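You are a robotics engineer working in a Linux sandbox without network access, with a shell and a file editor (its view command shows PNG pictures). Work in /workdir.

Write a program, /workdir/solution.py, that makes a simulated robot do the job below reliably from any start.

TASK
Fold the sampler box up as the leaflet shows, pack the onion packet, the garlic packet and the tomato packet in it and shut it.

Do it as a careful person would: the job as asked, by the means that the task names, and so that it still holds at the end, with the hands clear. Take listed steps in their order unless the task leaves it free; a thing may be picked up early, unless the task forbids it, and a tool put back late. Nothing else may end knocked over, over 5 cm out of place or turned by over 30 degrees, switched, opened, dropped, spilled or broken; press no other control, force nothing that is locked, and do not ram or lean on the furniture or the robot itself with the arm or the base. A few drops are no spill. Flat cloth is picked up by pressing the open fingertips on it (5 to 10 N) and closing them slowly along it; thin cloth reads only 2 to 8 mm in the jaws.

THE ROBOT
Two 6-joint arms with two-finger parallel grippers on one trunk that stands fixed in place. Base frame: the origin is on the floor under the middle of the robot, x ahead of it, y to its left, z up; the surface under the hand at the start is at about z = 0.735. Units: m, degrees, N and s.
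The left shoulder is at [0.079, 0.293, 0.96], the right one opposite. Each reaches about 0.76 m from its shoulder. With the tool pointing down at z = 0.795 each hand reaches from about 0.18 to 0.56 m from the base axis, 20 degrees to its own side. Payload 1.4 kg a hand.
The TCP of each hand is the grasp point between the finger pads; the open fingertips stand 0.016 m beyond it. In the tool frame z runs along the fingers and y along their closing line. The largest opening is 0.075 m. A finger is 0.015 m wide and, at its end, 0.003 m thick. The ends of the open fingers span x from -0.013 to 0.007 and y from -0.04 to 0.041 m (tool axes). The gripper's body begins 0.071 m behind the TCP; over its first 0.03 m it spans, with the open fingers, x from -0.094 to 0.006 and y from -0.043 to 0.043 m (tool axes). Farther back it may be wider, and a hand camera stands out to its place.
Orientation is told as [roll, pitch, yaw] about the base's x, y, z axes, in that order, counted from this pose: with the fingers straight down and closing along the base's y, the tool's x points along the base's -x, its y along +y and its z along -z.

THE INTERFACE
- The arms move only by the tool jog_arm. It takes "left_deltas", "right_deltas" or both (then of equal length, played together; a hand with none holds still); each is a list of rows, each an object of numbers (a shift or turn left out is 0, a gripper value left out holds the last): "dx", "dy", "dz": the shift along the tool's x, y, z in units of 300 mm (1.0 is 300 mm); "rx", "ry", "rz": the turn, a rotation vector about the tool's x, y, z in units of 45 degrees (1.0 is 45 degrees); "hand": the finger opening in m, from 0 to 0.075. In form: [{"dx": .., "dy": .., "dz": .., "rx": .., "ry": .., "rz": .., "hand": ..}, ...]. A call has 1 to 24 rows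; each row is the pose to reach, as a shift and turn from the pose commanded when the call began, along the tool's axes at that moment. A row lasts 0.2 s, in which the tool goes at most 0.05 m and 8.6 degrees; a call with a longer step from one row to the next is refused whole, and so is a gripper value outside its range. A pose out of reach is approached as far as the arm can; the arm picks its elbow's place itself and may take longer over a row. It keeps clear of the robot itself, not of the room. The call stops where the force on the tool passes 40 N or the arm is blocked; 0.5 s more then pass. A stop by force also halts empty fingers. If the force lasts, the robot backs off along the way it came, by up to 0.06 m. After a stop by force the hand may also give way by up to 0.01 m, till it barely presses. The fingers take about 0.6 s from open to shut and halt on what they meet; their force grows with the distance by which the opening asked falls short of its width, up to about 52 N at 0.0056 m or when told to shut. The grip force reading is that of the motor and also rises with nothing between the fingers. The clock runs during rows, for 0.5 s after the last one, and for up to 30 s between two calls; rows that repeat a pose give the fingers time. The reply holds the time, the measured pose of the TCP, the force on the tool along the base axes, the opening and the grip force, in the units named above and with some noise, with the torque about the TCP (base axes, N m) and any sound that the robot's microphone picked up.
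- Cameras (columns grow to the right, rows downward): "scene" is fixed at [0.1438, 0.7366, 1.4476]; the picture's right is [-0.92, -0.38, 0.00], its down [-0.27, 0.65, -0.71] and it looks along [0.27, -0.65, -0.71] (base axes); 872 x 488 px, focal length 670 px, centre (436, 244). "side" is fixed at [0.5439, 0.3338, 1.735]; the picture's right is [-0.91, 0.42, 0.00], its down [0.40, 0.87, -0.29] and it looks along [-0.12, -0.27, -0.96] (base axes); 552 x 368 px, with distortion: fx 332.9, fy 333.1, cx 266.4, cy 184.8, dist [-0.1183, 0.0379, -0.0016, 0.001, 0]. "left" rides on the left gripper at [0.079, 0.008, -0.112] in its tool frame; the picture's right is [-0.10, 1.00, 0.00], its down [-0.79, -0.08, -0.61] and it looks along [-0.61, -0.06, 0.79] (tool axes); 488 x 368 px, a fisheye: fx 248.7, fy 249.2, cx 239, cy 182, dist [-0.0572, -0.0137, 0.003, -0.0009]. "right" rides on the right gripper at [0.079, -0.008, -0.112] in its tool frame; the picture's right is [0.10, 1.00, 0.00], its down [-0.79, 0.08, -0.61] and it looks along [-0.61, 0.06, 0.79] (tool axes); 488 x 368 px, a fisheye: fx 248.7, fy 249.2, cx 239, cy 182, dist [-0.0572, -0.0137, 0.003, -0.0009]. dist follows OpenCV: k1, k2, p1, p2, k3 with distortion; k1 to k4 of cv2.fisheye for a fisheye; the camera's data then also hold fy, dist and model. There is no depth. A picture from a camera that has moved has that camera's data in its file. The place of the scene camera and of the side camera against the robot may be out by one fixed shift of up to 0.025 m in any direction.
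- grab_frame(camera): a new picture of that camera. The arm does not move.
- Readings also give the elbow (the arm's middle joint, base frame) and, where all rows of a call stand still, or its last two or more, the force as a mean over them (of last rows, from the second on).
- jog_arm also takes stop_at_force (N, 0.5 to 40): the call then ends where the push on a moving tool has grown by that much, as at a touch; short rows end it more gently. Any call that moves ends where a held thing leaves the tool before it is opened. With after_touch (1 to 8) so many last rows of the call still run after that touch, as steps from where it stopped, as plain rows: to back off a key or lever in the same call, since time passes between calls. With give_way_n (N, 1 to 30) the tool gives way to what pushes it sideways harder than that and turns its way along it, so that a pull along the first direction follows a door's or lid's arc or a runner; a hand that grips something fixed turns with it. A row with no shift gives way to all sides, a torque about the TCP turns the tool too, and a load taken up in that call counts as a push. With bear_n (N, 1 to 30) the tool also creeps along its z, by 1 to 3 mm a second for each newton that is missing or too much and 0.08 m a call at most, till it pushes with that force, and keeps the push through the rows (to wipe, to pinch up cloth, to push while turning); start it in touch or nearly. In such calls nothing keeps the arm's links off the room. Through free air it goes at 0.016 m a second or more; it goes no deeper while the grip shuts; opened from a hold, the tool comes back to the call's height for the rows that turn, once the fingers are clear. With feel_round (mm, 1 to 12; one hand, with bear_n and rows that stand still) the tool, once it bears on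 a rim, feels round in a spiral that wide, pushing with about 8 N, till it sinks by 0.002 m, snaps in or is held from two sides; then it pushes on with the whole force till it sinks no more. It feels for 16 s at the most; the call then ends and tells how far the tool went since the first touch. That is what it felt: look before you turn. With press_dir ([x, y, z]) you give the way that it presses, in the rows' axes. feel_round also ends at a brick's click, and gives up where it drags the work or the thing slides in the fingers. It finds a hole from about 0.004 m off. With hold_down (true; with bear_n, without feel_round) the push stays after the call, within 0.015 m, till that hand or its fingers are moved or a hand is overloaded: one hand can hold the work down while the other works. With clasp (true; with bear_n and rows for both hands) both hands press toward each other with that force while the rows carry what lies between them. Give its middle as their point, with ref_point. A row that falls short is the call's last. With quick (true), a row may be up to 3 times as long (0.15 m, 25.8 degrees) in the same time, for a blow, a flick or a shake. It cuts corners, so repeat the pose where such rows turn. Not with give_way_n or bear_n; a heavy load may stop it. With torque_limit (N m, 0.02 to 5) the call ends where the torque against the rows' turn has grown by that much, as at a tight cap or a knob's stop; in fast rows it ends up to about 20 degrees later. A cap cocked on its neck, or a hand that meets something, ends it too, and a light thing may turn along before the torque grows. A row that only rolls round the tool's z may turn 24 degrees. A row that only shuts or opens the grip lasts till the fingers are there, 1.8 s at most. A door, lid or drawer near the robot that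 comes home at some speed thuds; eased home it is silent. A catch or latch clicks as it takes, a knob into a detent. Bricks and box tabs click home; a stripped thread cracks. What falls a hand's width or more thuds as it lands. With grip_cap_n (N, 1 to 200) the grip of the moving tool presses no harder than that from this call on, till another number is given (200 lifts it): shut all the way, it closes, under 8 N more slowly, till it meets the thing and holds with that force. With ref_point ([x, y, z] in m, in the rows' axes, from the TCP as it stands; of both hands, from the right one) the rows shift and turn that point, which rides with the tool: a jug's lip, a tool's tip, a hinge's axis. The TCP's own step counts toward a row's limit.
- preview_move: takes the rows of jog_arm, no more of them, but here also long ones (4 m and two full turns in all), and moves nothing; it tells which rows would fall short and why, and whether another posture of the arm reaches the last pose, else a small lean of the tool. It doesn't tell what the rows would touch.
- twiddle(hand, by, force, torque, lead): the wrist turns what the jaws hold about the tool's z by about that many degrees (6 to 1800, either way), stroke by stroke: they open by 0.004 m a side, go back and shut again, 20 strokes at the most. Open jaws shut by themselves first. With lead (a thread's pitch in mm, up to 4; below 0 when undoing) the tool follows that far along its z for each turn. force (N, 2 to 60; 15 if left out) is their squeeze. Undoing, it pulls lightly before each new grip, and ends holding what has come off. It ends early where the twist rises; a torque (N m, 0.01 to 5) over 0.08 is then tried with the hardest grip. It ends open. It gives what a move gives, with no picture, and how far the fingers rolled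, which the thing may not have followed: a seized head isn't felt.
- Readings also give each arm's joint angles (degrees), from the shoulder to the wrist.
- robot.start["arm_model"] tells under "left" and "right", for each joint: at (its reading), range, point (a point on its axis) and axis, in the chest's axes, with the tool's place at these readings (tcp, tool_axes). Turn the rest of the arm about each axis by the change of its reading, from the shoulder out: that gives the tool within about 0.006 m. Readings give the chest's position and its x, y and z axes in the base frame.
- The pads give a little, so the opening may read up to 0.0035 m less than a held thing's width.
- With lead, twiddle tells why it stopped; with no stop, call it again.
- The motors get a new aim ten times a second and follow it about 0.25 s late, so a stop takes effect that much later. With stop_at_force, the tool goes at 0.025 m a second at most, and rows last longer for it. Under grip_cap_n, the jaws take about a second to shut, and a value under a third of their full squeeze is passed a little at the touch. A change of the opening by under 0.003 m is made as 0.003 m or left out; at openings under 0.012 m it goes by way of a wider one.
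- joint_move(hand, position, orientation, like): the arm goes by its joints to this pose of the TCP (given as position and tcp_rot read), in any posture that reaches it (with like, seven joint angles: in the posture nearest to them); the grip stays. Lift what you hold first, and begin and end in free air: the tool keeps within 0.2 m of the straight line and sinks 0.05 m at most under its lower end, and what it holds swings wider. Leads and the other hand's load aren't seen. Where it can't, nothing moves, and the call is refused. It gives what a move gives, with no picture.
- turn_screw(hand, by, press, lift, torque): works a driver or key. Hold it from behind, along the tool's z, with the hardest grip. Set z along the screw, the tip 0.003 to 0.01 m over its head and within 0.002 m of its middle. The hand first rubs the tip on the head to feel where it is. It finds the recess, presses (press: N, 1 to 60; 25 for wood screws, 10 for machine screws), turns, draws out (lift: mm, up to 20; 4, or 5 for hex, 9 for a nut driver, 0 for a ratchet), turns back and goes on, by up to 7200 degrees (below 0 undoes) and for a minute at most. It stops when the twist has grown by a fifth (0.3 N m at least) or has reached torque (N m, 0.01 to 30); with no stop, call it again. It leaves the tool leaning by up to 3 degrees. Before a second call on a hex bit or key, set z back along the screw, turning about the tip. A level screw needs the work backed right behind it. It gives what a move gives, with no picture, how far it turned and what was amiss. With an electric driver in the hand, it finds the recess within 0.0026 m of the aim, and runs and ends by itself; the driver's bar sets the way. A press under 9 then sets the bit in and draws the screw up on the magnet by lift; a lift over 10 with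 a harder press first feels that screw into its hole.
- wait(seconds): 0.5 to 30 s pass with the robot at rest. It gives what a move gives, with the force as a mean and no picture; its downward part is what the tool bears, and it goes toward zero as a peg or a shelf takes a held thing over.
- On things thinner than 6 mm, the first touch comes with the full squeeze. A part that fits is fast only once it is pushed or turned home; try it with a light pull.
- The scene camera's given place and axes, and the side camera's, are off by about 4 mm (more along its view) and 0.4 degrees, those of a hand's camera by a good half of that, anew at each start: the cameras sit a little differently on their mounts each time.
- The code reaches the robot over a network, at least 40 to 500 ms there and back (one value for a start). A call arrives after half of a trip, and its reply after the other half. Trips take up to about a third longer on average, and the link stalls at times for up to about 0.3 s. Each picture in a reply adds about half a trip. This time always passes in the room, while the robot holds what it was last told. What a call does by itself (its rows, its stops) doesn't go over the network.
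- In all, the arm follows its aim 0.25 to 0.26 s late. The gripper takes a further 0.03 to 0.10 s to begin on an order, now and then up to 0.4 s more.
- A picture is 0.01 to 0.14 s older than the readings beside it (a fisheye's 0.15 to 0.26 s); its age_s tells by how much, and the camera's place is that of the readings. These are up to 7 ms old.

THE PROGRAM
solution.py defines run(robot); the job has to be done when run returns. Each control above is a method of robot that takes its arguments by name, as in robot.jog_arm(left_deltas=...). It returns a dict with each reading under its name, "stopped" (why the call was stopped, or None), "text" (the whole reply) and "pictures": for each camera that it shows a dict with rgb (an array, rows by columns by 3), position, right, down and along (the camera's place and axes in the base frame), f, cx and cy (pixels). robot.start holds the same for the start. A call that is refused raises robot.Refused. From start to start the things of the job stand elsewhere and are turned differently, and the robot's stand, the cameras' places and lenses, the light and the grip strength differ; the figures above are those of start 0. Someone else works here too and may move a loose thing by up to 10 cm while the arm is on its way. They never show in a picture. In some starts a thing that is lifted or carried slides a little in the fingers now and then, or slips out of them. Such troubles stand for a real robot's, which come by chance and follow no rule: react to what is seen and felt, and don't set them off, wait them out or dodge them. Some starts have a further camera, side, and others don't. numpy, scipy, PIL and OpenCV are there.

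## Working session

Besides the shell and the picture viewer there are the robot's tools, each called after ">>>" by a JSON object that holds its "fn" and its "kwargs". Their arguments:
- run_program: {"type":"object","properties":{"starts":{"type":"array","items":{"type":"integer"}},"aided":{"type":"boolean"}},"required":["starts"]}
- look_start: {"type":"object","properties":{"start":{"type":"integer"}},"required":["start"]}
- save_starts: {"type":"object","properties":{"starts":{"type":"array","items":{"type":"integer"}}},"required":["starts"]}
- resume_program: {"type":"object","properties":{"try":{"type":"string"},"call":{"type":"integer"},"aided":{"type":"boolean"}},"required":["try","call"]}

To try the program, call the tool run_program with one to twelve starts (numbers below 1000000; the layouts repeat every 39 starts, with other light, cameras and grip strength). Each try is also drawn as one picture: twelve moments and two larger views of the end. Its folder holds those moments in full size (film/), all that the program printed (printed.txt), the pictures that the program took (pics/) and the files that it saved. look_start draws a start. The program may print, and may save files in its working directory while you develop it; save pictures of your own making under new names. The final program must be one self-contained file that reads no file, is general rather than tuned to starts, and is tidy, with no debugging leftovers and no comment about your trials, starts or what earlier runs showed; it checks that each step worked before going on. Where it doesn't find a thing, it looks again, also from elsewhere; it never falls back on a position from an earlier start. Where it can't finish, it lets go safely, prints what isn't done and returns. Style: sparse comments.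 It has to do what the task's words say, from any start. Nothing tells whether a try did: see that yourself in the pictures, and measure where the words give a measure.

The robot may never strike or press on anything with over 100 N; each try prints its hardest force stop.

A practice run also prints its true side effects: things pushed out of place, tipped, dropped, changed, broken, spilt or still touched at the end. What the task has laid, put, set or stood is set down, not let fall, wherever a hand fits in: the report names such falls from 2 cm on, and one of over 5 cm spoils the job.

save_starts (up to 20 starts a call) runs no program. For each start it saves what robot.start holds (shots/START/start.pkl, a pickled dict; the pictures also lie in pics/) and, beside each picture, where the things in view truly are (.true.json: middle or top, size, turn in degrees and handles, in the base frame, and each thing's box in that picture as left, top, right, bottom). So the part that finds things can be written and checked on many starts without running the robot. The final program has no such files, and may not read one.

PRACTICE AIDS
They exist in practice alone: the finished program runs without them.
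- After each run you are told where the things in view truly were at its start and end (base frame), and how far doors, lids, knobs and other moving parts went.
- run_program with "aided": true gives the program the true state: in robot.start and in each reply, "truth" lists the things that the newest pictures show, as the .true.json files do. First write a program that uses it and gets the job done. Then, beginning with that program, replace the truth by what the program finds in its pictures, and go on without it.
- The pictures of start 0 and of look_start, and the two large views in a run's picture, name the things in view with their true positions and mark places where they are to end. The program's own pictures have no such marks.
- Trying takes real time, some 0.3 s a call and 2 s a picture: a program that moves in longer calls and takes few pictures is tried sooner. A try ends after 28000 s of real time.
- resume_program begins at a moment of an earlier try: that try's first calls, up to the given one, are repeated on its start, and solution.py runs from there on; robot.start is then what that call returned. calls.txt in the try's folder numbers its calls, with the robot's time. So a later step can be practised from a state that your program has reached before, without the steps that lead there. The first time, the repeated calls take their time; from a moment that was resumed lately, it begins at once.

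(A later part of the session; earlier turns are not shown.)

```bash
cd /workdir/dev && cat b_box.py
```

```text
# ---------------------------------------------------------------- the box

HALF = 0.0015
SIDES = {'left': -1, 'right': 1}
FRONT = ['inner wall', 'wall top', 'front wall']
STANDING = FRONT + ['left front ear', 'right front ear', 'left side', 'right side']


class Panel:
    """A convex piece of the blank. Box axes: x to its right side, y to its lid, origin in the floor's middle."""

    def __init__(self, outline, parent=None, hinge=(0, 0), out=(0, 1)):
        V = np.array(outline, float) / 1000
        if np.sum(V[:, 0] * np.roll(V[:, 1], -1) - V[:, 1] * np.roll(V[:, 0], -1)) < 0:
            V = V[::-1]
        self.V = np.c_[V, np.zeros(len(V))]
        self.normals = np.cross(unit(np.roll(self.V, -1, 0) - self.V), EZ)
        self.bounds = (self.normals * self.V).sum(1)
        self.parent, self.hinge, self.out = parent, mm(*hinge, 0), np.array([*out, 0.0])
        self.axis = np.cross(self.out, EZ)
        self.depth = ((self.V - self.hinge) @ self.out).max()
        points, normals = [], []
        for a, b, n in zip(self.V, np.roll(self.V, -1, 0), self.normals):
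            count = int(np.linalg.norm(b - a) / 0.005)
            points += [a + (b - a) * (k + 0.5) / count for k in range(count)]
            normals += [n] * count
        self.rim, self.rim_normals = np.array(points), np.array(normals)
        grid = np.mgrid[-0.15:0.15:0.012, -0.18:0.29:0.012, 0:1].reshape(3, -1).T
        self.cloud = np.vstack([self.V, self.rim, grid[self.outside(grid) < -0.004]])

    def outside(self, P):
        return (P @ self.normals.T - self.bounds).max(-1)


def both(half):
    return half + [(-x, y) for x, y in half[::-1]]


def blank():
    panels = {
        'floor': Panel(both([(96.5, -69), (96.5, 69)])),
        'front wall': Panel(both([(96.5, -116), (96.5, -69)]), 'floor', (0, -69), (0, -1)),
        'wall top': Panel(both([(94, -123), (94, -116)]), 'front wall', (0, -116), (0, -1)),
        'inner wall': Panel(both([(91, -168), (93.5, -123)]), 'wall top', (0, -123), (0, -1)),
        'back wall': Panel(both([(96.5, 69), (96.5, 116)]), 'floor', (0, 69)),
        'lid': Panel(both([(92.3, 116), (92.3, 244)]), 'back wall', (0, 116)),
        'lid flap': Panel(both([(86.5, 244), (76, 282.5)]), 'lid', (0, 244)),
    }
    for side, s in SIDES.items():
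        def add(name, outline, parent, hinge, out):
            panels[side + name] = Panel([(s * x, y) for x, y in outline], parent, (s * hinge[0], hinge[1]), (s * out[0], out[1]))
        add(' side', [(96.5, -65.7), (143.5, -65.7), (143.5, 65.7), (96.5, 65.7)], 'floor', (96.5, 0), (1, 0))
        add(' front ear', [(99.5, -65.7), (141.5, -65.7), (141.5, -105), (131, -125), (99.5, -125)], side + ' side', (120, -65.7), (0, -1))
        add(' back ear', [(99.5, 65.7), (141.5, 65.7), (141.5, 99), (131, 119), (99.5, 119)], side + ' side', (120, 65.7), (0, 1))
        add(' lid wing', [(92.3, 237), (131, 221), (131, 165), (122, 147), (112, 135), (103, 127), (92.3, 122)], 'lid', (92.3, 190), (1, 0))
    return panels


PANELS = blank()
NAMES = list(PANELS)
RIM = np.vstack([p.rim for p in PANELS.values()])
RIM_NORMALS = np.vstack([p.rim_normals for p in PANELS.values()])
RIM_OWNER = np.concatenate([[i] * len(p.rim) for i, p in enumerate(PANELS.values())])
TABS = (np.abs(np.abs(RIM[:, 0]) - 0.0525) < 0.018) & (RIM[:, 1] < -0.1679)
RIM[TABS, 1] -= 0.003


def lineage(name):
    return [] if name is None else [name] + lineage(PANELS[name].parent)


MOVED_BY = {n: np.array([n in lineage(m) for m in NAMES]) for n in NAMES}


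class Box:
    """Where the box lies and how far each crease is bent, in degrees."""

    def __init__(self, T, angles=None):
        self.T, self.angles = T, dict(angles or dict.fromkeys(NAMES[1:], 0.0))
        self.frames = {'floor': T}
        for name in NAMES[1:]:
            p = PANELS[name]
            self.frames[name] = self.frames[p.parent] @ about(p.hinge, p.axis, self.angles[name])
        self.stack = np.array([self.frames[n] for n in NAMES])

    @staticmethod
    def lying(x, y, yaw, angles=None):
        return Box(pose(rot(EZ, yaw), (x, y, TABLE + HALF)), angles)

    @property
    def place(self):
        return np.array([*self.T[:2, 3], np.degrees(np.arctan2(self.T[1, 0], self.T[0, 0]))])

    @property
    def home(self):
        """The same box at the origin, where strokes are laid out."""
        return Box.lying(0, 0, 0, self.angles)

    def slope(self, name):
        return sum(self.angles.get(n, 0) for n in lineage(name))

    def bent(self, changes):
        return Box(self.T, {**self.angles, **changes})

    def crease(self, name):
        """Axes at a crease, fixed to the parent: x along it, y out over the unbent panel, z up from it."""
        p = PANELS[name]
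        return self.frames[p.parent] @ pose(np.column_stack([p.axis, p.out, EZ]), p.hinge)

    def cloud(self, names=NAMES):
        return np.vstack([carry(self.frames[n], PANELS[n].cloud) for n in names])

    def cast(self, eye, P):
        """How far beyond each point the ray from the eye meets each panel, inf for a miss."""
        rays = P - eye
        length = np.linalg.norm(rays, axis=1)
        hits = np.full((len(NAMES), len(P)), np.inf)
        for i, name in enumerate(NAMES):
            F = self.frames[name]
            o, d = (eye - F[:3, 3]) @ F[:3, :3], rays @ F[:3, :3]
            s = -o[2] / np.where(np.abs(d[:, 2]) < 1e-9, 1e-9, d[:, 2])
            met = (s > 0) & (PANELS[name].outside(o + s[:, None] * d) < 0.0005)
            hits[i, met] = ((s - 1) * length)[met]
        return hits


# ---------------------------------------------------------------- seeing the box

class Edges:
    """The edges of the box that a camera should see, and what its picture has across them."""

    def __init__(self, cam, box, only=None):
        pick = np.ones(len(RIM), bool) if only is None else only[RIM_OWNER]
        owner, eye = RIM_OWNER[pick], cam.T[:3, 3]
        F = box.stack[owner]
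        P = np.einsum('nij,nj->ni', F[:, :3, :3], RIM[pick]) + F[:, :3, 3]
        out, face = np.einsum('nij,nj->ni', F[:, :3, :3], RIM_NORMALS[pick]), F[:, :3, 2]
        along = np.cross(face, out)
        across = unit(np.cross(along, P - eye))
        across *= np.sign((across * out).sum(1))[:, None]
        P = P + face * (HALF * np.sign((across * face).sum(1)))[:, None]
        far = np.linalg.norm(P - eye, axis=1)
        u = cam.project(P)
        t = cam.project(P + along * 1e-3) - u
        n = unit(t[:, ::-1] * [1, -1])
        n *= np.sign(((cam.project(P + across * 1e-3) - u) * n).sum(1))[:, None]
        step = across * np.maximum(far * 3.5 / cam.lens['f'], 0.004)[:, None]
        hits = box.cast(eye, np.vstack([P, P + step, P - step])).reshape(len(NAMES), 3, -1)
        front, behind, beneath = np.where(np.arange(len(NAMES))[:, None, None] == owner, np.inf, hits).min(0)
        stepped, borrowed = (np.isfinite(depth) & (depth > 0.012) for depth in (behind, beneath))
        keep = (front > -0.004) & cam.inside(u) & np.where(np.isinf(behind), ~borrowed, stepped & (P[:, 2] > TABLE + 0.01))
        keep &= np.linalg.norm(t, axis=1) > 0.2 * cam.lens['f'] * 1e-3 / far
        self.cam, self.P, self.u, self.n = cam, P[keep], u[keep], n[keep]
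        self.owner, self.free = owner[keep], np.isinf(behind)[keep]

    def search(self, reach):
        """For each edge point the offset in pixels of the best edge within reach, its strength, and if it is in view."""
        s = np.arange(-reach - 1.5, reach + 1.6, 0.5)
        at = self.u[:, None] + s[None, :, None] * self.n[:, None]
        warm, light, plain = (map_coordinates(layer, [at[..., 1], at[..., 0]], order=1) for layer in self.cam.layers())
        clear = np.minimum(plain[:, :-6], plain[:, 6:]) > 0.5
        colour = (warm[:, 1:-5] - warm[:, 5:-1]) / 0.2
        shade = np.abs(light[:, 2:-4] - light[:, 4:-2]) / 0.1 * (np.minimum(warm[:, :-6], warm[:, 6:]) > self.cam.neutral + 0.25)
        response = np.where(self.free[:, None], colour, shade) * clear
        best = (response * (1 - 0.3 * (s[3:-3] / (reach + 1)) ** 2)).argmax(1)
        rows, k = np.arange(len(best)), np.clip(best, 1, response.shape[1] - 2)
        a, b, c = response[rows, k - 1], response[rows, k], response[rows, k + 1]
        fine = np.clip(0.5 * (a - c) / np.minimum(a - 2 * b + c, -1e-6), -1, 1)
        return s[3:-3][k] + 0.5 * fine, response[rows, best], clear[:, clear.shape[1] // 2]

    def rates(self):
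        """Pixels across each edge per metre of motion of its point."""
        return np.stack([((self.cam.project(self.P + e * 1e-4) - self.u) * self.n).sum(1) / 1e-4 for e in np.eye(3)], 1)


def support(cams, box, only=None, reach=1.5):
    """Evidence for a state of the box: edges found where they should be, less those missing in plain view."""
    found = seen = 0
    for cam in cams:
        edges = Edges(cam, box, only)
        if len(edges.u):
            _, strength, clear = edges.search(reach)
            weight = np.where(edges.free, 1, 0.6) * clear
            found, seen = found + (weight * np.clip(strength, 0, 1)).sum(), seen + weight.sum()
    return found, seen


def fit(cams, box, loose=(), reaches=(8, 5, 3, 2), only=None, sway=(0.002, 0.007), arms=()):
    """Refine the box's place and its loose creases, and the joint offsets and camera seats of `arms`.
    Each camera may also be out by about `sway` (m, rad), and is put right."""
    n = 3 + len(loose)
    spread = [0.02, 0.02, 0.12] + [0.2] * len(loose)
    for cam in cams:
        spread += np.repeat((0.015, 0.007) if cam.arm is None and arms else sway, 3).tolist()
    spread += ([0.03] * 6 + [0.002] * 3 + [0.004] * 3) * len(arms)
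    prior, total = 1 / np.array(spread) ** 2, np.zeros(len(spread))
    twists, first = np.zeros((len(cams), 6, len(prior))), n + 6 * len(cams)
    for i, cam in enumerate(cams):
        twists[i, :, n + 6 * i:n + 6 * i + 6] = np.eye(6)
        if cam.arm in arms:
            (T, J), k = cam.arm.fk(cam.q + cam.arm.offset, True), first + 12 * arms.index(cam.arm)
            R = T[:3, :3]
            twists[i, :, k:k + 12] = np.c_[J, np.block([[R, R @ skew(cam.mount[:3, 3])], [0 * R, R]])]
    for reach in reaches:
        rows, offsets, weights = [], [], []
        for cam, twist in zip(cams, twists):
            edges = Edges(cam, box, only)
            if not len(edges.u):
                continue
            offset, strength, _ = edges.search(reach)
            g = edges.rates()
            A = -np.c_[g, np.cross(edges.P - cam.pivot(), g)] @ twist
            A[:, :2], A[:, 2] = g[:, :2], (g * np.cross(EZ, edges.P - box.T[:3, 3])).sum(1)
            for k, name in enumerate(loose):
                C = box.crease(name)
                A[:, 3 + k] = (g * np.cross(C[:3, 0], edges.P - C[:3, 3])).sum(1) * MOVED_BY[name][edges.owner]
            rows.append(A)
            offsets.append(offset)
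            weights.append((strength > 0.5) * np.where(edges.free, 1, 0.25))
        if not rows:
            break
        A, y, w0 = np.vstack(rows), np.concatenate(offsets), np.concatenate(weights)
        w = w0
        for scale in np.geomspace(reach, max(0.7, reach / 5), 6):
            x = np.linalg.solve(A.T @ (A * w[:, None]) + np.diag(prior), A.T @ (w * y) - prior * total)
            w = w0 / (1 + ((y - A @ x) / scale) ** 2) ** 2
        total += x
        angles = {**box.angles, **{name: box.angles[name] + np.degrees(x[3 + k]) for k, name in enumerate(loose)}}
        box = Box.lying(*(box.place + [x[0], x[1], np.degrees(x[2])]), angles)
        for cam, twist in zip(cams, twists):
            d, p = twist @ x, cam.pivot()
            cam.T = pose(expm(d[3:]), p + d[:3] - expm(d[3:]) @ p) @ cam.T
    for i, arm in enumerate(arms):
        d = total[first + 12 * i:first + 12 * i + 12]
        p = next(cam.mount[:3, 3] for cam in cams if cam.arm is arm)
        arm.offset, arm.seat = arm.offset + d[:6], pose(expm(d[9:]), p + d[6:9] - expm(d[9:]) @ p) @ arm.seat
    return box


def evidence(cams, box, name, reach):
    found, seen = support(cams, box, MOVED_BY[name], reach)
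    return found - 0.45 * seen


def trials(name, spans):
    """Angles to try for a crease. A wall and what hangs on it are tried together, the two creases of its top as one."""
    child = {'back wall': 'lid', 'front wall': 'wall top'}.get(name)
    if child not in spans:
        return [{name: angle} for angle in np.arange(*spans[name], 2.5)]
    pairs = [(a, slope - a) for a in np.arange(*spans[name], 6) for slope in np.arange(-12, 270, 3 if child == 'lid' else 6)]
    return [{name: a, **({child: b} if child == 'lid' else rolled(b))} for a, b in pairs if spans[child][0] <= b <= spans[child][1]]


def rolled(bend):
    top = min(bend, max(50, bend / 2))
    return {'wall top': top, 'inner wall': bend - top}


def best_fit(cams, boxes, *how):
    """Of several guesses at the box, the one that fits best, and the cameras as they were put right for it."""
    fits = []
    for box in boxes:
        views = [copy.copy(cam) for cam in cams]
        fits.append((fit(views, box, *how), views))
    return max(fits, key=lambda f: evidence(f[1], f[0], 'floor', 1.5))


def agreement(cams, box):
    found, seen = support(cams, box)
    return found / (seen + 20)


def read_box(cams, box, spans):
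    """The share of its edges that are found, and the box, with the creases in `spans` anywhere between their limits."""
    still = np.array([not set(lineage(name)) & set(spans) for name in NAMES])
    (box, cams), done = best_fit(cams, [box], (), (24, 16, 10, 6, 4, 3, 2), still), set()
    for name in spans:
        if name not in done:
            tried = sorted(trials(name, spans), key=lambda angles: -evidence(cams, box.bent(angles), name, 3))
            loose = list(tried[0])[:2]
            box, cams = best_fit(cams, [box.bent(angles) for angles in tried[:4 * len(loose)]], loose, (6, 4, 3, 2))
            done |= set(tried[0])
    return agreement(cams, box), box


class Plan:
    """The table top as seen from above, 4 mm to the cell."""
    CELL, X0, Y0 = 0.004, -0.05, -0.75
    X, Y = np.meshgrid(X0 + CELL * np.arange(260), Y0 + CELL * np.arange(400), indexing='ij')
    POINTS = np.stack([X, Y, 0 * X + TABLE], -1)

    @classmethod
    def cells(cls, P):
        return (np.asarray(P)[..., :2] - [cls.X0, cls.Y0]) / cls.CELL


def locate(cams, box, yaws, radius):
    """Coarse search for the card's outline within a radius of where the box is thought to be."""
    maps = []
    for cam in cams:
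        valid, warm = cam.sample(Plan.POINTS, cam.layers()[0])
        maps.append(np.pad(np.clip((warm - cam.neutral - 0.33) / 0.12, -1, 1) * valid, 90).astype(np.float32))
    near = np.hypot(Plan.X - box.T[0, 3], Plan.Y - box.T[1, 3]) < radius
    best = (-np.inf, box)
    for yaw in yaws:
        tried, score = Box.lying(*box.place[:2], yaw, box.angles), 0
        for cam, brown in zip(cams, maps):
            eye, shape = cam.T[:3, 3], np.zeros((181, 181), np.uint8)
            for name in NAMES:
                V = carry(tried.frames[name], PANELS[name].V)
                V = eye + (V - eye) * ((eye[2] - TABLE) / np.maximum(eye[2] - V[:, 2], 0.03))[:, None]
                cv2.fillConvexPoly(shape, np.int32(((V - tried.T[:3, 3])[:, 1::-1] / Plan.CELL + 90) * 16), 1, shift=4)
            ring = cv2.dilate(shape, np.ones((11, 11), np.uint8)) - shape
            score = score + cv2.matchTemplate(brown, shape.astype(np.float32) - 1.5 * ring.astype(np.float32), cv2.TM_CCORR) / shape.sum()
        i = np.unravel_index(np.where(near, score, -9).argmax(), near.shape)
        if score[i] > best[0]:
            best = (score[i], Box.lying(Plan.X[i], Plan.Y[i], yaw, box.angles))
    return best[1]
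```

```bash
cd /workdir/dev && cat d_moves.py
```

```text
# ---------------------------------------------------------------- strokes
# A stroke is a list of Legs. It is laid out for a box at the origin, and begins and ends in free air.

class Leg(list):
    """Ways that are run in one go. `rest`: seconds to stay after them; `finds`: the range in which the opening must
    then lie; `unless(rig, arm)`: whether to leave them out; `firm`: press harder, by up to that many newtons, or
    softer, until the hand is where it should be."""

    def __init__(self, ways, rest=0, finds=None, unless=None, firm=0, **options):
        super().__init__(ways)
        self.rest, self.finds, self.unless, self.firm, self.options = rest, finds, unless, firm, options


def leaning(frame, yaw, out=0, side=0):
    """Tool axes for fingers that point down a frame's z, with the hand leaning toward its y and its x."""
    turn = np.radians(yaw)
    return frame[:3, :3] @ axes([-np.tan(np.radians(side)), -np.tan(np.radians(out)), -1], [np.cos(turn), np.sin(turn), 0])


def tipped(R, point, local=TIP):
    return pose(R, point - R @ local)


def standing(R, point, jaw=0.0):
    """Tool pose with the fingertips over a point and the lowest of them at its height."""
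    T = tipped(R, point)
    return shifted(T, EZ * (point[2] - carry(T, skin(jaw))[..., 2].min(-1))[..., None])


def touching(R, point, direction, jaw=0.0, finger=0):
    """Tool pose at which a fingertip, or both, coming along a direction meet a point."""
    tips = skin(jaw, finger)[skin(jaw, finger)[:, 2] > 0.01] @ R.T
    weights = np.exp((tips @ direction - (tips @ direction).max()) / 0.0005)
    return pose(R, point - weights @ tips / weights.sum())


def fingertip(jaw, finger):
    return TIP + EY * finger * jaw / 2


class Nip:
    """One fingertip stands on the card behind a crease while the other finger draws the panel up toward it."""

    def __init__(self, box, name, R, spot, stand):
        self.box, self.name, self.R, self.stand = box, name, R, stand
        self.C = box.crease(name)
        self.finger, self.foot = -int(np.sign(R[:, 1] @ self.C[:3, 1])), carry(self.C, [spot, -stand, HALF])

    def way(self, jaw, lean, angle, down, inward=0, lift=0, **more):
        jaw = round(min(jaw, 0.075), 4)
        tip = fingertip(jaw, self.finger)
        T = tipped(rot(self.C[:3, 0], lean) @ self.R, self.foot, tip)
        T[2, 3] += self.foot[2] - carry(T, skin(jaw, self.finger))[:, 2].min()
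        force = -down * EZ - inward * self.C[:3, 1]
        return Way(T, jaw, force, self.box.bent({self.name: angle}), tip, torque=self.C[:3, 0] * lift * jaw, **more)

    def stroke(self, lean, lift, legs):
        angle, last, tip = self.box.angles[self.name], legs[-1][-1], fingertip(0.075, self.finger)
        touch = self.way(0.075, lean, angle, 3, 0, 0.4 * lift, speed=0.015)
        opened = Way(tipped(last.T[:3, :3], carry(last.T, last.at), tip), 0.075, -6 * EZ, last.box, tip)
        return [Leg([touch.free(0.014 * EZ)], speed=0.1), Leg([touch, self.way(0.075, lean, angle, 14, 0, 1.5 * lift)], speed=0.08), *legs,
                Leg([opened, touch.but(torque=0, speed=None), touch.free(0.014 * EZ)], speed=0.1, turn=50, squeeze=200)]


def break_crease(box, name, R, spot):
    """A lying panel is caught by its edge, and rises as the hand leans over."""
    depth, long = PANELS[name].depth, name in ('lid flap', 'inner wall')
    nip, ways = Nip(box, name, R, spot, 0.066 - depth), []
    catch = [nip.way(0.066, -2.6, 0, 14, 2, -5, order=0.057), nip.way(0.066, -2.6, 0, 22, 5, -4, order=0.054)]
    for angle, share in ((5, 0.6), (15, 1), (25, 0.8), (35, 0.3), (43, 0.1)):
        x, z = nip.stand + depth * np.cos(np.radians(angle)), depth * np.sin(np.radians(angle)) - 2 * HALF
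        ways.append(nip.way(np.hypot(x, z), np.degrees(np.arctan2(z, x)), angle, 21 - angle / 12, 5, share * (7 if long else 4.5), order=0.054))
    return nip.stroke(-2.3, -3.3, [Leg(catch, squeeze=15 if long else 12, closing=0.015), Leg(ways, turn=18)])


def fold_over(box, name, R, spot, top, lean=0.66):
    """The pad gets behind a raised panel, and the closing jaws lay it over unless its edge would jam on the pad."""
    depth, rest, long = PANELS[name].depth, np.radians(box.angles[name]), name in ('lid flap', 'inner wall')
    first = np.interp(box.angles[name], [35, 80], [-0.04, 0.25])
    stand = min(0.05, (0.069 - depth * np.cos(rest - first)) / np.cos(first))
    last = np.arcsin(min(lean, 0.62 * depth / stand))
    nip, grasp, ways = Nip(box, name, R, spot, stand), depth * np.sin(rest - first) - stand * np.sin(first), []
    for lean in np.linspace(first, last, 5):
        across = np.arcsin(min(0.9, (grasp + stand * np.sin(lean)) / depth))
        jaw = stand * np.cos(lean) + depth * np.cos(across)
        ways.append(nip.way(jaw, np.degrees(lean), np.degrees(lean + across), 18, 2.5, 1, order=jaw - 0.006))
    legs = [Leg(ways, speed=0.05, turn=20, squeeze=11 if long else 8, closing=0.03)]
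    if across > 0.93:
        angle = np.radians(top)
        jaw = (HALF + stand * np.sin(angle) + 0.0035 * np.cos(angle)) / np.sin(angle - last) - 0.001
        final = nip.way(jaw, np.degrees(last), top, 17, 2.5) if stand > 0.8 * depth else ways[-1].but(order=jaw)
        legs.append(Leg([final], rest=3, squeeze=16 if long else 12, closing=0.03))
    return nip.stroke(np.degrees(first), -1.0 * (first < 0), legs)


def nips(stroke, box, name, *more):
    C = box.crease(name)
    return [((side / 40) ** 2 + abs(spot) * 3, stroke(box, name, leaning(C, yaw, 0, side), spot, *more))
            for yaw in (0, 180) for side in (0, -12, 12, -24, 24) for spot in ((0,) if 'wing' in name else (0, -0.025, 0.025))]


def grasp(box, name, point, tilt, flip):
    """Tool pose that has a panel between the pads at a point of the blank, the fingers tilted off the panel's way down."""
    panel = PANELS[name]
    down = -(PANELS[panel.parent] if 'ear' in name else panel).out
    along = rot(EZ, tilt) @ down
    return box.frames[name] @ pose(axes(along, flip * np.cross(EZ, along)), mm(*point, 0))


def leading(ways, jaws, squeeze, back=(), **options):
    """Take a panel at the first Way, lead it through the others and then through `back`, and let go."""
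    def gripping(ways):
        return [way.but(jaw=0.003, order=0) for way in ways]

    def above(way, distance):
        return way.free(distance * unit(EZ - way.T[:3, 1] * way.T[2, 1]))
    first, last = ways[0].free().but(jaw=jaws[0]), [*ways, *back][-1].free().but(jaw=jaws[1])
    return [Leg([above(first, 0.04)], speed=0.1), Leg([first]), Leg(gripping([first]), 1, (0.001, 0.014), squeeze=squeeze),
            Leg(gripping(ways[1:]), 1 if back else 0, **options), *([Leg(gripping(back))] if back else []),
            Leg([last, last, above(last, 0.035)], speed=0.1, squeeze=200)]


def twist_ear(box, name, radius, tilts, flip, top):
    side, s, f = PANELS[name].parent, np.sign(PANELS[name].hinge[0]), PANELS[name].out[1]
    ways, states = [], np.linspace((87, box.angles[name], tilts[0]), (87, top, tilts[1]), 9)
    states[0, 0] = max(box.angles[side], 76)
    for lean, angle, tilt in states:
        bent = box.bent({side: lean, name: angle})
        ways.append(Way(grasp(bent, name, (s * 129, f * (65.7 + radius)), s * f * tilt, flip), box=bent))
    ways[0].box = box
    return leading(ways, (0.036, 0.022), 15, [w for w in ways[::-1] if w.box.angles[name] > 0.6 * top - 5])


def push_ear(box, name, R, top):
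    """Closed fingers lead an ear round its crease, and back again until it is at rest."""
    side, s, f = PANELS[name].parent, np.sign(PANELS[name].hinge[0]), PANELS[name].out[1]
    finger = (skin(0) - TIP) @ R.T
    finger = finger[finger[:, 2] < 0.024]
    middle = finger[finger[:, 2] > 0.018].mean(0) * [1, 1, 0]

    def way(angle, off=0.0):
        bent = box.bent({side: np.interp(angle, [0, 60, 120], [max(box.angles[side], 80), 88, 87]), name: angle})
        F = bent.frames[name]
        point, n = carry(F, mm(s * 130, f * 101, -1.5)), unit(-F[:3, 2] * [1, 1, 0])
        point[2] = TABLE + 0.024
        return Way(tipped(R, point - middle + n * (off - ((finger - middle) @ n).min())), box=bent)
    rest = box.angles[name]
    start, end = way(rest, 0.012), way(0.6 * top - 5, 0.008)
    return [Leg([start.free(0.035 * EZ)], speed=0.1), Leg([start]), Leg([way(a) for a in np.linspace(rest, top, 9)], 1, speed=0.05),
            Leg([way(a) for a in np.linspace(top, 0.6 * top - 5, 4)[1:-1]] + [end, end.free(0.035 * EZ)], speed=0.08)]


def lift_front(box, spot, tilt, flip, upright):
    """The raised inner wall is gripped and carried along until the front wall stands."""
    def way(front, slope, push):
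        bent = box.bent({'front wall': front, 'wall top': slope - front, 'inner wall': 0})
        T, F = grasp(bent, 'inner wall', (spot, -155), tilt, flip), bent.frames['front wall']
        return Way(T, force=F[:3, 2] * push, box=bent, at=carry(inv(T) @ F, mm(spot, -116, 0)))
    start = box.angles['front wall']
    ways = [way(front, np.interp(front, [start, start + 20], [max(box.slope('inner wall'), 70), upright]), 5 * (front > start))
            for front in np.linspace(start, 90, 8)]
    return leading(ways, (0.05, 0.035), 25, [way(50, upright - 15, 0)], speed=0.05)


def hanging(box):
    return box.slope('inner wall') - box.angles['front wall'] > 80


def roll_front(box, spot, side, yaw):
    """One finger pushes the inner wall up, over and down; then the jaws close on both walls and draw the tabs down.
    Where the inner wall already hangs over, the other finger first pushes the front wall up, and in the end the hand
    tips along the wall until its heel presses on the wall's top."""
    C = box.crease('front wall')
    finger, heel = -int(np.sign(leaning(C, yaw)[:, 1] @ C[:3, 1])), -np.sign(leaning(C, yaw)[0, 0])
    spot -= 42 * heel * hanging(box)

    def way(front, top, inner, radius, lean, jaw=None, inward=0, down=0, off=0, **more):
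        bent = box.bent({'front wall': front, 'wall top': top, 'inner wall': inner})
        point = carry(bent.frames['inner wall'], mm(spot, -123 - radius, -1.5 - off))
        jaw = round(point[1] + 0.0705, 4) if jaw is None else jaw
        R, tip = rot(C[:3, 0], -lean) @ leaning(C, yaw, 0, side), fingertip(jaw, finger)
        return Way(tipped(R, point, tip), jaw, inward * EY - down * EZ, bent, tip, **more)

    def shove(front, lean, jaw=0.075):
        bent = box.bent({'front wall': front})
        R, tip = rot(C[:3, 0], -lean) @ leaning(C, yaw, 0, side), fingertip(jaw, -finger)
        return Way(tipped(R, carry(bent.frames['front wall'], mm(spot, -106, -2.5)), tip), jaw, 4 * EY, bent, tip)

    def heeled(z, force, order, tilt=31):
        T = tipped(rot(EY, heel * tilt) @ leaning(C, yaw), mm(heel * 77, -65.5, z + 11) + TABLE * EZ, HEEL)
        return Way(T, 0.01, -force * EZ, box.bent(dict.fromkeys(NAMES, 0)), HEEL, order=order)

    def closed(rig, arm):
        return 0.004 < arm.opening < 0.012

    def clicked(rig, arm):
        return rig.clicks
    front, top, wide = box.angles['front wall'], box.slope('inner wall') - box.angles['front wall'], 0 if hanging(box) else 0.012
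    over = [way(89, 92, 10, 32, 5, 0.048 + wide, 1, 6), way(89, 95, 22, 32, 3, 0.045 + wide, 0, 6), way(89, 95, 36, 32, 0, 0.045 + wide, -2, 6)]
    down = [way(89, 96, 52, 32, 0, 0.04 + wide / 2, -4, 5), way(89, 96, 60, 33, 0, 0.035, -4, 5)]
    high, middle, low = (way(90, 90, 90, radius, 0, order=0) for radius in (32, 37, 42))
    lower = [leg for w in (middle, low) for leg in (Leg([w.but(force=-13 * EZ), w], unless=closed, squeeze=7), Leg([w], 1, unless=closed, squeeze=200))]
    clear, drawn = way(90, 90, 90, 33, 0, 0.03, off=10), low.but(force=-23 * EZ)
    if hanging(box):
        start, lean = shove(front, 30).free(-0.018 * EY), np.interp(top, [80, 120], [36, 22])
        up = [shove(front, 30), shove(max(front, 70), 30), shove(89, lean), shove(89, lean, 0.055)]
        over = [w for w in over if w.box.slope('inner wall') > top + 98] or over[-1:]
        end = [Leg([high], 0, (0.004, 0.014)), Leg([high.but(order=0.009), heeled(63, 2, 0.009, 27), heeled(57, 3, 0.009)], turn=20),
               *(Leg([heeled(57, 3, 0)] * 5 + [heeled(57, 3, order)] * 4 + [heeled(55, force, order)], 1, unless=clicked, speed=0.03)
                 for order, force in ((0.0097, 22), (0.0092, 27), (0.0095, 27))), Leg([heeled(57, 0, 0.0095)])]
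        clear = heeled(57, 0, None).but(jaw=0.026)
    else:
        start = way(front, top, 0, 22, 26, 0.05, off=24)
        up = [way(front, top, 0, 22, 26, 0.05), way(max(front + 4, 62), top + 8, 2, 22, 22, 0.05, 1), way(80, max(top + 12, 50), 5, 24, 16, 0.05, 1.5, 1),
              way(88, max(top + 14, 62), 6, 28, 10, 0.055, 1.5, 3), way(89, max(top + 16, 75), 9, 32, 7, 0.06, 1.5, 4)]
        end = [Leg([drawn], 1, (0.004, 0.014), squeeze=11), Leg([low, low.but(order=0.009), high.but(order=0.009)], unless=clicked, squeeze=200),
               Leg([high], 1, unless=clicked), Leg([drawn], 1, unless=clicked, squeeze=13), Leg([low])]
    return [Leg([start.free(0.04 * EZ)], speed=0.1), Leg([start]), Leg(up, speed=0.04), Leg(over, firm=4, speed=0.04),
            Leg(down, firm=4, speed=0.04), Leg([way(90, 96, 60, 33, 0, None, -1, 1, order=0)], 1, speed=0.03, squeeze=14, closing=0.03),
            Leg([high], 0.5, speed=0.03, squeeze=28), Leg([high] * 4, 1, squeeze=200), *lower, *end,
            Leg([clear, clear, clear.free(0.045 * EZ)], speed=0.1, squeeze=200)]


def press(box, R, point, force):
    way = Way(standing(R, point + TABLE * EZ), box=box)
    return [Leg([way.free(0.015 * EZ)], speed=0.1), Leg([way.but(force=-3 * EZ, speed=0.015)]), Leg([way.but(force=-force * EZ)], 0.5),
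            Leg([way, way.free(0.02 * EZ)])]


def lift_lid(box, name, top, tilts, flip):
    """The lid is lifted by a wing, and the back wall with it."""
    s, ways = np.sign(PANELS[name].hinge[0]), []
    for angle, tilt in np.linspace((box.angles['back wall'], tilts[0]), (top, tilts[1]), 10):
        bent = box.bent({'back wall': angle})
        ways.append(Way(grasp(bent, name, (s * 120, 193), s * tilt, flip), force=2 * bent.frames['lid'][:3, 2], box=bent))
    return leading(ways, (0.04, 0.035), 15, [w.free() for w in ways[::-1] if w.box.angles['back wall'] > 0.55 * top - 9])


def behind_lid(box, R, spot, back, lid, push=0.0, off=0.0, jaw=0.0, **more):
    """The foremost finger bears on the lid from behind: on its far edge, and farther down its face as it leans over."""
    bent, finger = box.bent({'back wall': back, 'lid': lid}), -int(np.sign(R[1, 1])) if jaw else 0
    F, P, tip = bent.frames['lid'], skin(jaw, finger) @ R.T, fingertip(jaw, finger)
    if back + lid > 80:
        point = carry(F, mm(spot, np.interp(back + lid, [105, 145] if lid < 40 else [100, 128], [209, 175]), -1.5) - off * EZ)
        return Way(touching(R, point, F[:3, 2], jaw, finger), jaw, push * F[:3, 2], bent, tip, **more)
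    edge = carry(F, mm(spot, 244, -1.5))
    T = tipped(R, edge, tip)
    T[1:3, 3] = edge[1] + off - P[P[:, 2] < P[:, 2].min() + 0.035, 1].min(), max(edge[2] - 0.035, TABLE + 0.01) - P[:, 2].min()
    return Way(T, jaw, -push * EY, bent, tip, **more)


def push_back(box, R, spot):
    """Closed fingers push the lid on until the back wall stands."""
    back, lid = box.angles['back wall'], box.angles['lid']
    start, end = behind_lid(box, R, spot, back, lid, off=0.036), behind_lid(box, R, spot, 42, 5, off=0.025)
    return [Leg([start.free(0.045 * EZ)], speed=0.1), Leg([start]),
            Leg([behind_lid(box, R, spot, b, l, 2) for b, l in np.linspace((back, lid), (90, 16), 8)], 1.5, speed=0.05),
            Leg([behind_lid(box, R, spot, b, 8) for b in (80, 66, 52)] + [end, end.free(0.045 * EZ)])]


def drag(box, R, point, shifts):
    """The card follows a pressing fingertip by about four fifths of its way."""
    first = Way(standing(R, point + TABLE * EZ), box=box)
    ways = [Way(shifted(first.T, d / 0.8), 0, 4 * unit(shifts[-1]) - 13 * EZ, Box(shifted(box.T, d), box.angles)) for d in shifts[1:]]
    return [Leg([first.free(0.015 * EZ)], speed=0.1), Leg([first.but(force=-3 * EZ, speed=0.015), first.but(force=-13 * EZ)]),
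            Leg(ways, speed=0.05), Leg([ways[-1].free(), ways[-1].free(0.02 * EZ)])]


def taking(yaw, tilt, skew=0, side=0):
    """Tool pose on a packet, in axes at the middle of its underside with x across it."""
    return standing(rot(EZ, skew) @ rot(EY, side) @ rot(EX, tilt) @ leaning(np.eye(4), yaw), mm(0, 0, 3 - abs(side) / 4), 0.052)


def lay_packet(box, grip, yaw, slot, stacked):
    """The outer packets go down on the floor; the middle one as far as the fingers can follow it between them."""
    def way(x, z):
        return Way(pose(rot(EY, -slot / 7) @ rot(EZ, yaw), mm(x, 8, 3 + z) + TABLE * EZ) @ grip, 0.052, box=box, order=0)
    entry, depth = 0.85 * slot, 19 if stacked else 3 if abs(slot) > 30 else 9
    loose = way(slot, depth + 2).but(jaw=0.056, order=None)
    return [Leg([way(entry, 58)], speed=0.08), Leg([way(entry, 25)]), Leg([way(slot, max(14, depth)), way(slot, depth)], speed=0.03),
            Leg([loose, loose, loose.free(mm(-slot / 12, 0, 48))], speed=0.04)]


def shut_lid(box, spot, side, yaw):
    """One hand lays the lid over, its other finger behind the back wall, and in the end presses it down.
    The second hand backs the box at first; then it bears on the flap and leads it in behind the front wall."""
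    back, lid, flap = (box.angles[name] for name in ('back wall', 'lid', 'lid flap'))
    leans = [20, 36, 42, 36, 24] if lid < 30 else [45, 58, 49, 34, 24]

    def way(back, lid, push, aid=None, jaw=0.075, off=0.0):
        R = leaning(np.eye(4), yaw, np.interp(back + lid, [100, 130, 140, 160, 180], leans), side)
        way = behind_lid(box.bent({'lid flap': 95} if lid > 65 else {}), R, spot, back, lid, push, off, jaw, aid=aid)
        return way.but(force=way.force - 0.85 * aid[2][1] * EY) if aid else way

    def at(y, z):
        return mm(0, y, z) + TABLE * EZ, EY, np.zeros(3)

    def on_flap(lid, flap, push, off=0.0):
        F = box.bent({'back wall': 88, 'lid': lid, 'lid flap': flap}).frames['lid flap']
        return carry(F, mm(0, 271, -1.5 - off)), F[:3, 2], push * F[:3, 2]

    def holding(*aids):
        return [way(88, 64, 2.5, aid, 0.066) for aid in aids]
    if lid < 30:
        over = [way(b, l, 1.5) for b, l in np.linspace((back, lid), (88, max(lid, 2)), 4)] + [way(88, l, 2.5) for l in (12, 24, 36, 50) if l > lid]
        held = way(88, 64, 3)
    else:
        over = [way(b, l, 1.5) for b, l in np.linspace((back, lid), (max(back, 69), 59), 3)]
        over += [way(b, 58, 0, jaw=0.066).but(force=-5 * EY) for b in (74, 82, 90) if b > back]
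        held = way(88, 64, 3, jaw=0.066)
    start, inside, away = way(back, lid, 0, off=0.024 if lid < 30 else 0.016), on_flap(80, 104, 4), at(-100, 72)
    last = way(90, 90, 0, away)
    return [Leg([start.free(0.05 * EZ)], speed=0.1), Leg([start]), Leg(over, speed=0.05), Leg([held], firm=3, speed=0.04),
            Leg(holding(at(-104, 50), at(-104, 100), on_flap(63, flap, 0, 8)), speed=0.1),
            Leg(holding(on_flap(64, flap, 0.5), on_flap(65, flap + 12, 2), on_flap(66, 92, 3.5), on_flap(67, 108, 4)), firm=5, speed=0.03),
            Leg([way(88, 68, 5, on_flap(68, 108, 4), 0.066), way(88, 74, 6, on_flap(74, 108, 4), 0.065), way(88, 80, 7, inside, 0.064)], firm=5, speed=0.02),
            Leg([way(88, 82, 7, at(-68, 58), 0.063), way(88, 86, 7, away), way(88, 92, 9, away)], 1, speed=0.03),
            Leg([last.but(T=shifted(last.T, mm(0, y, z))) for y, z in ((0, 0), (14, 12), (48, 36))], speed=0.04)]
```

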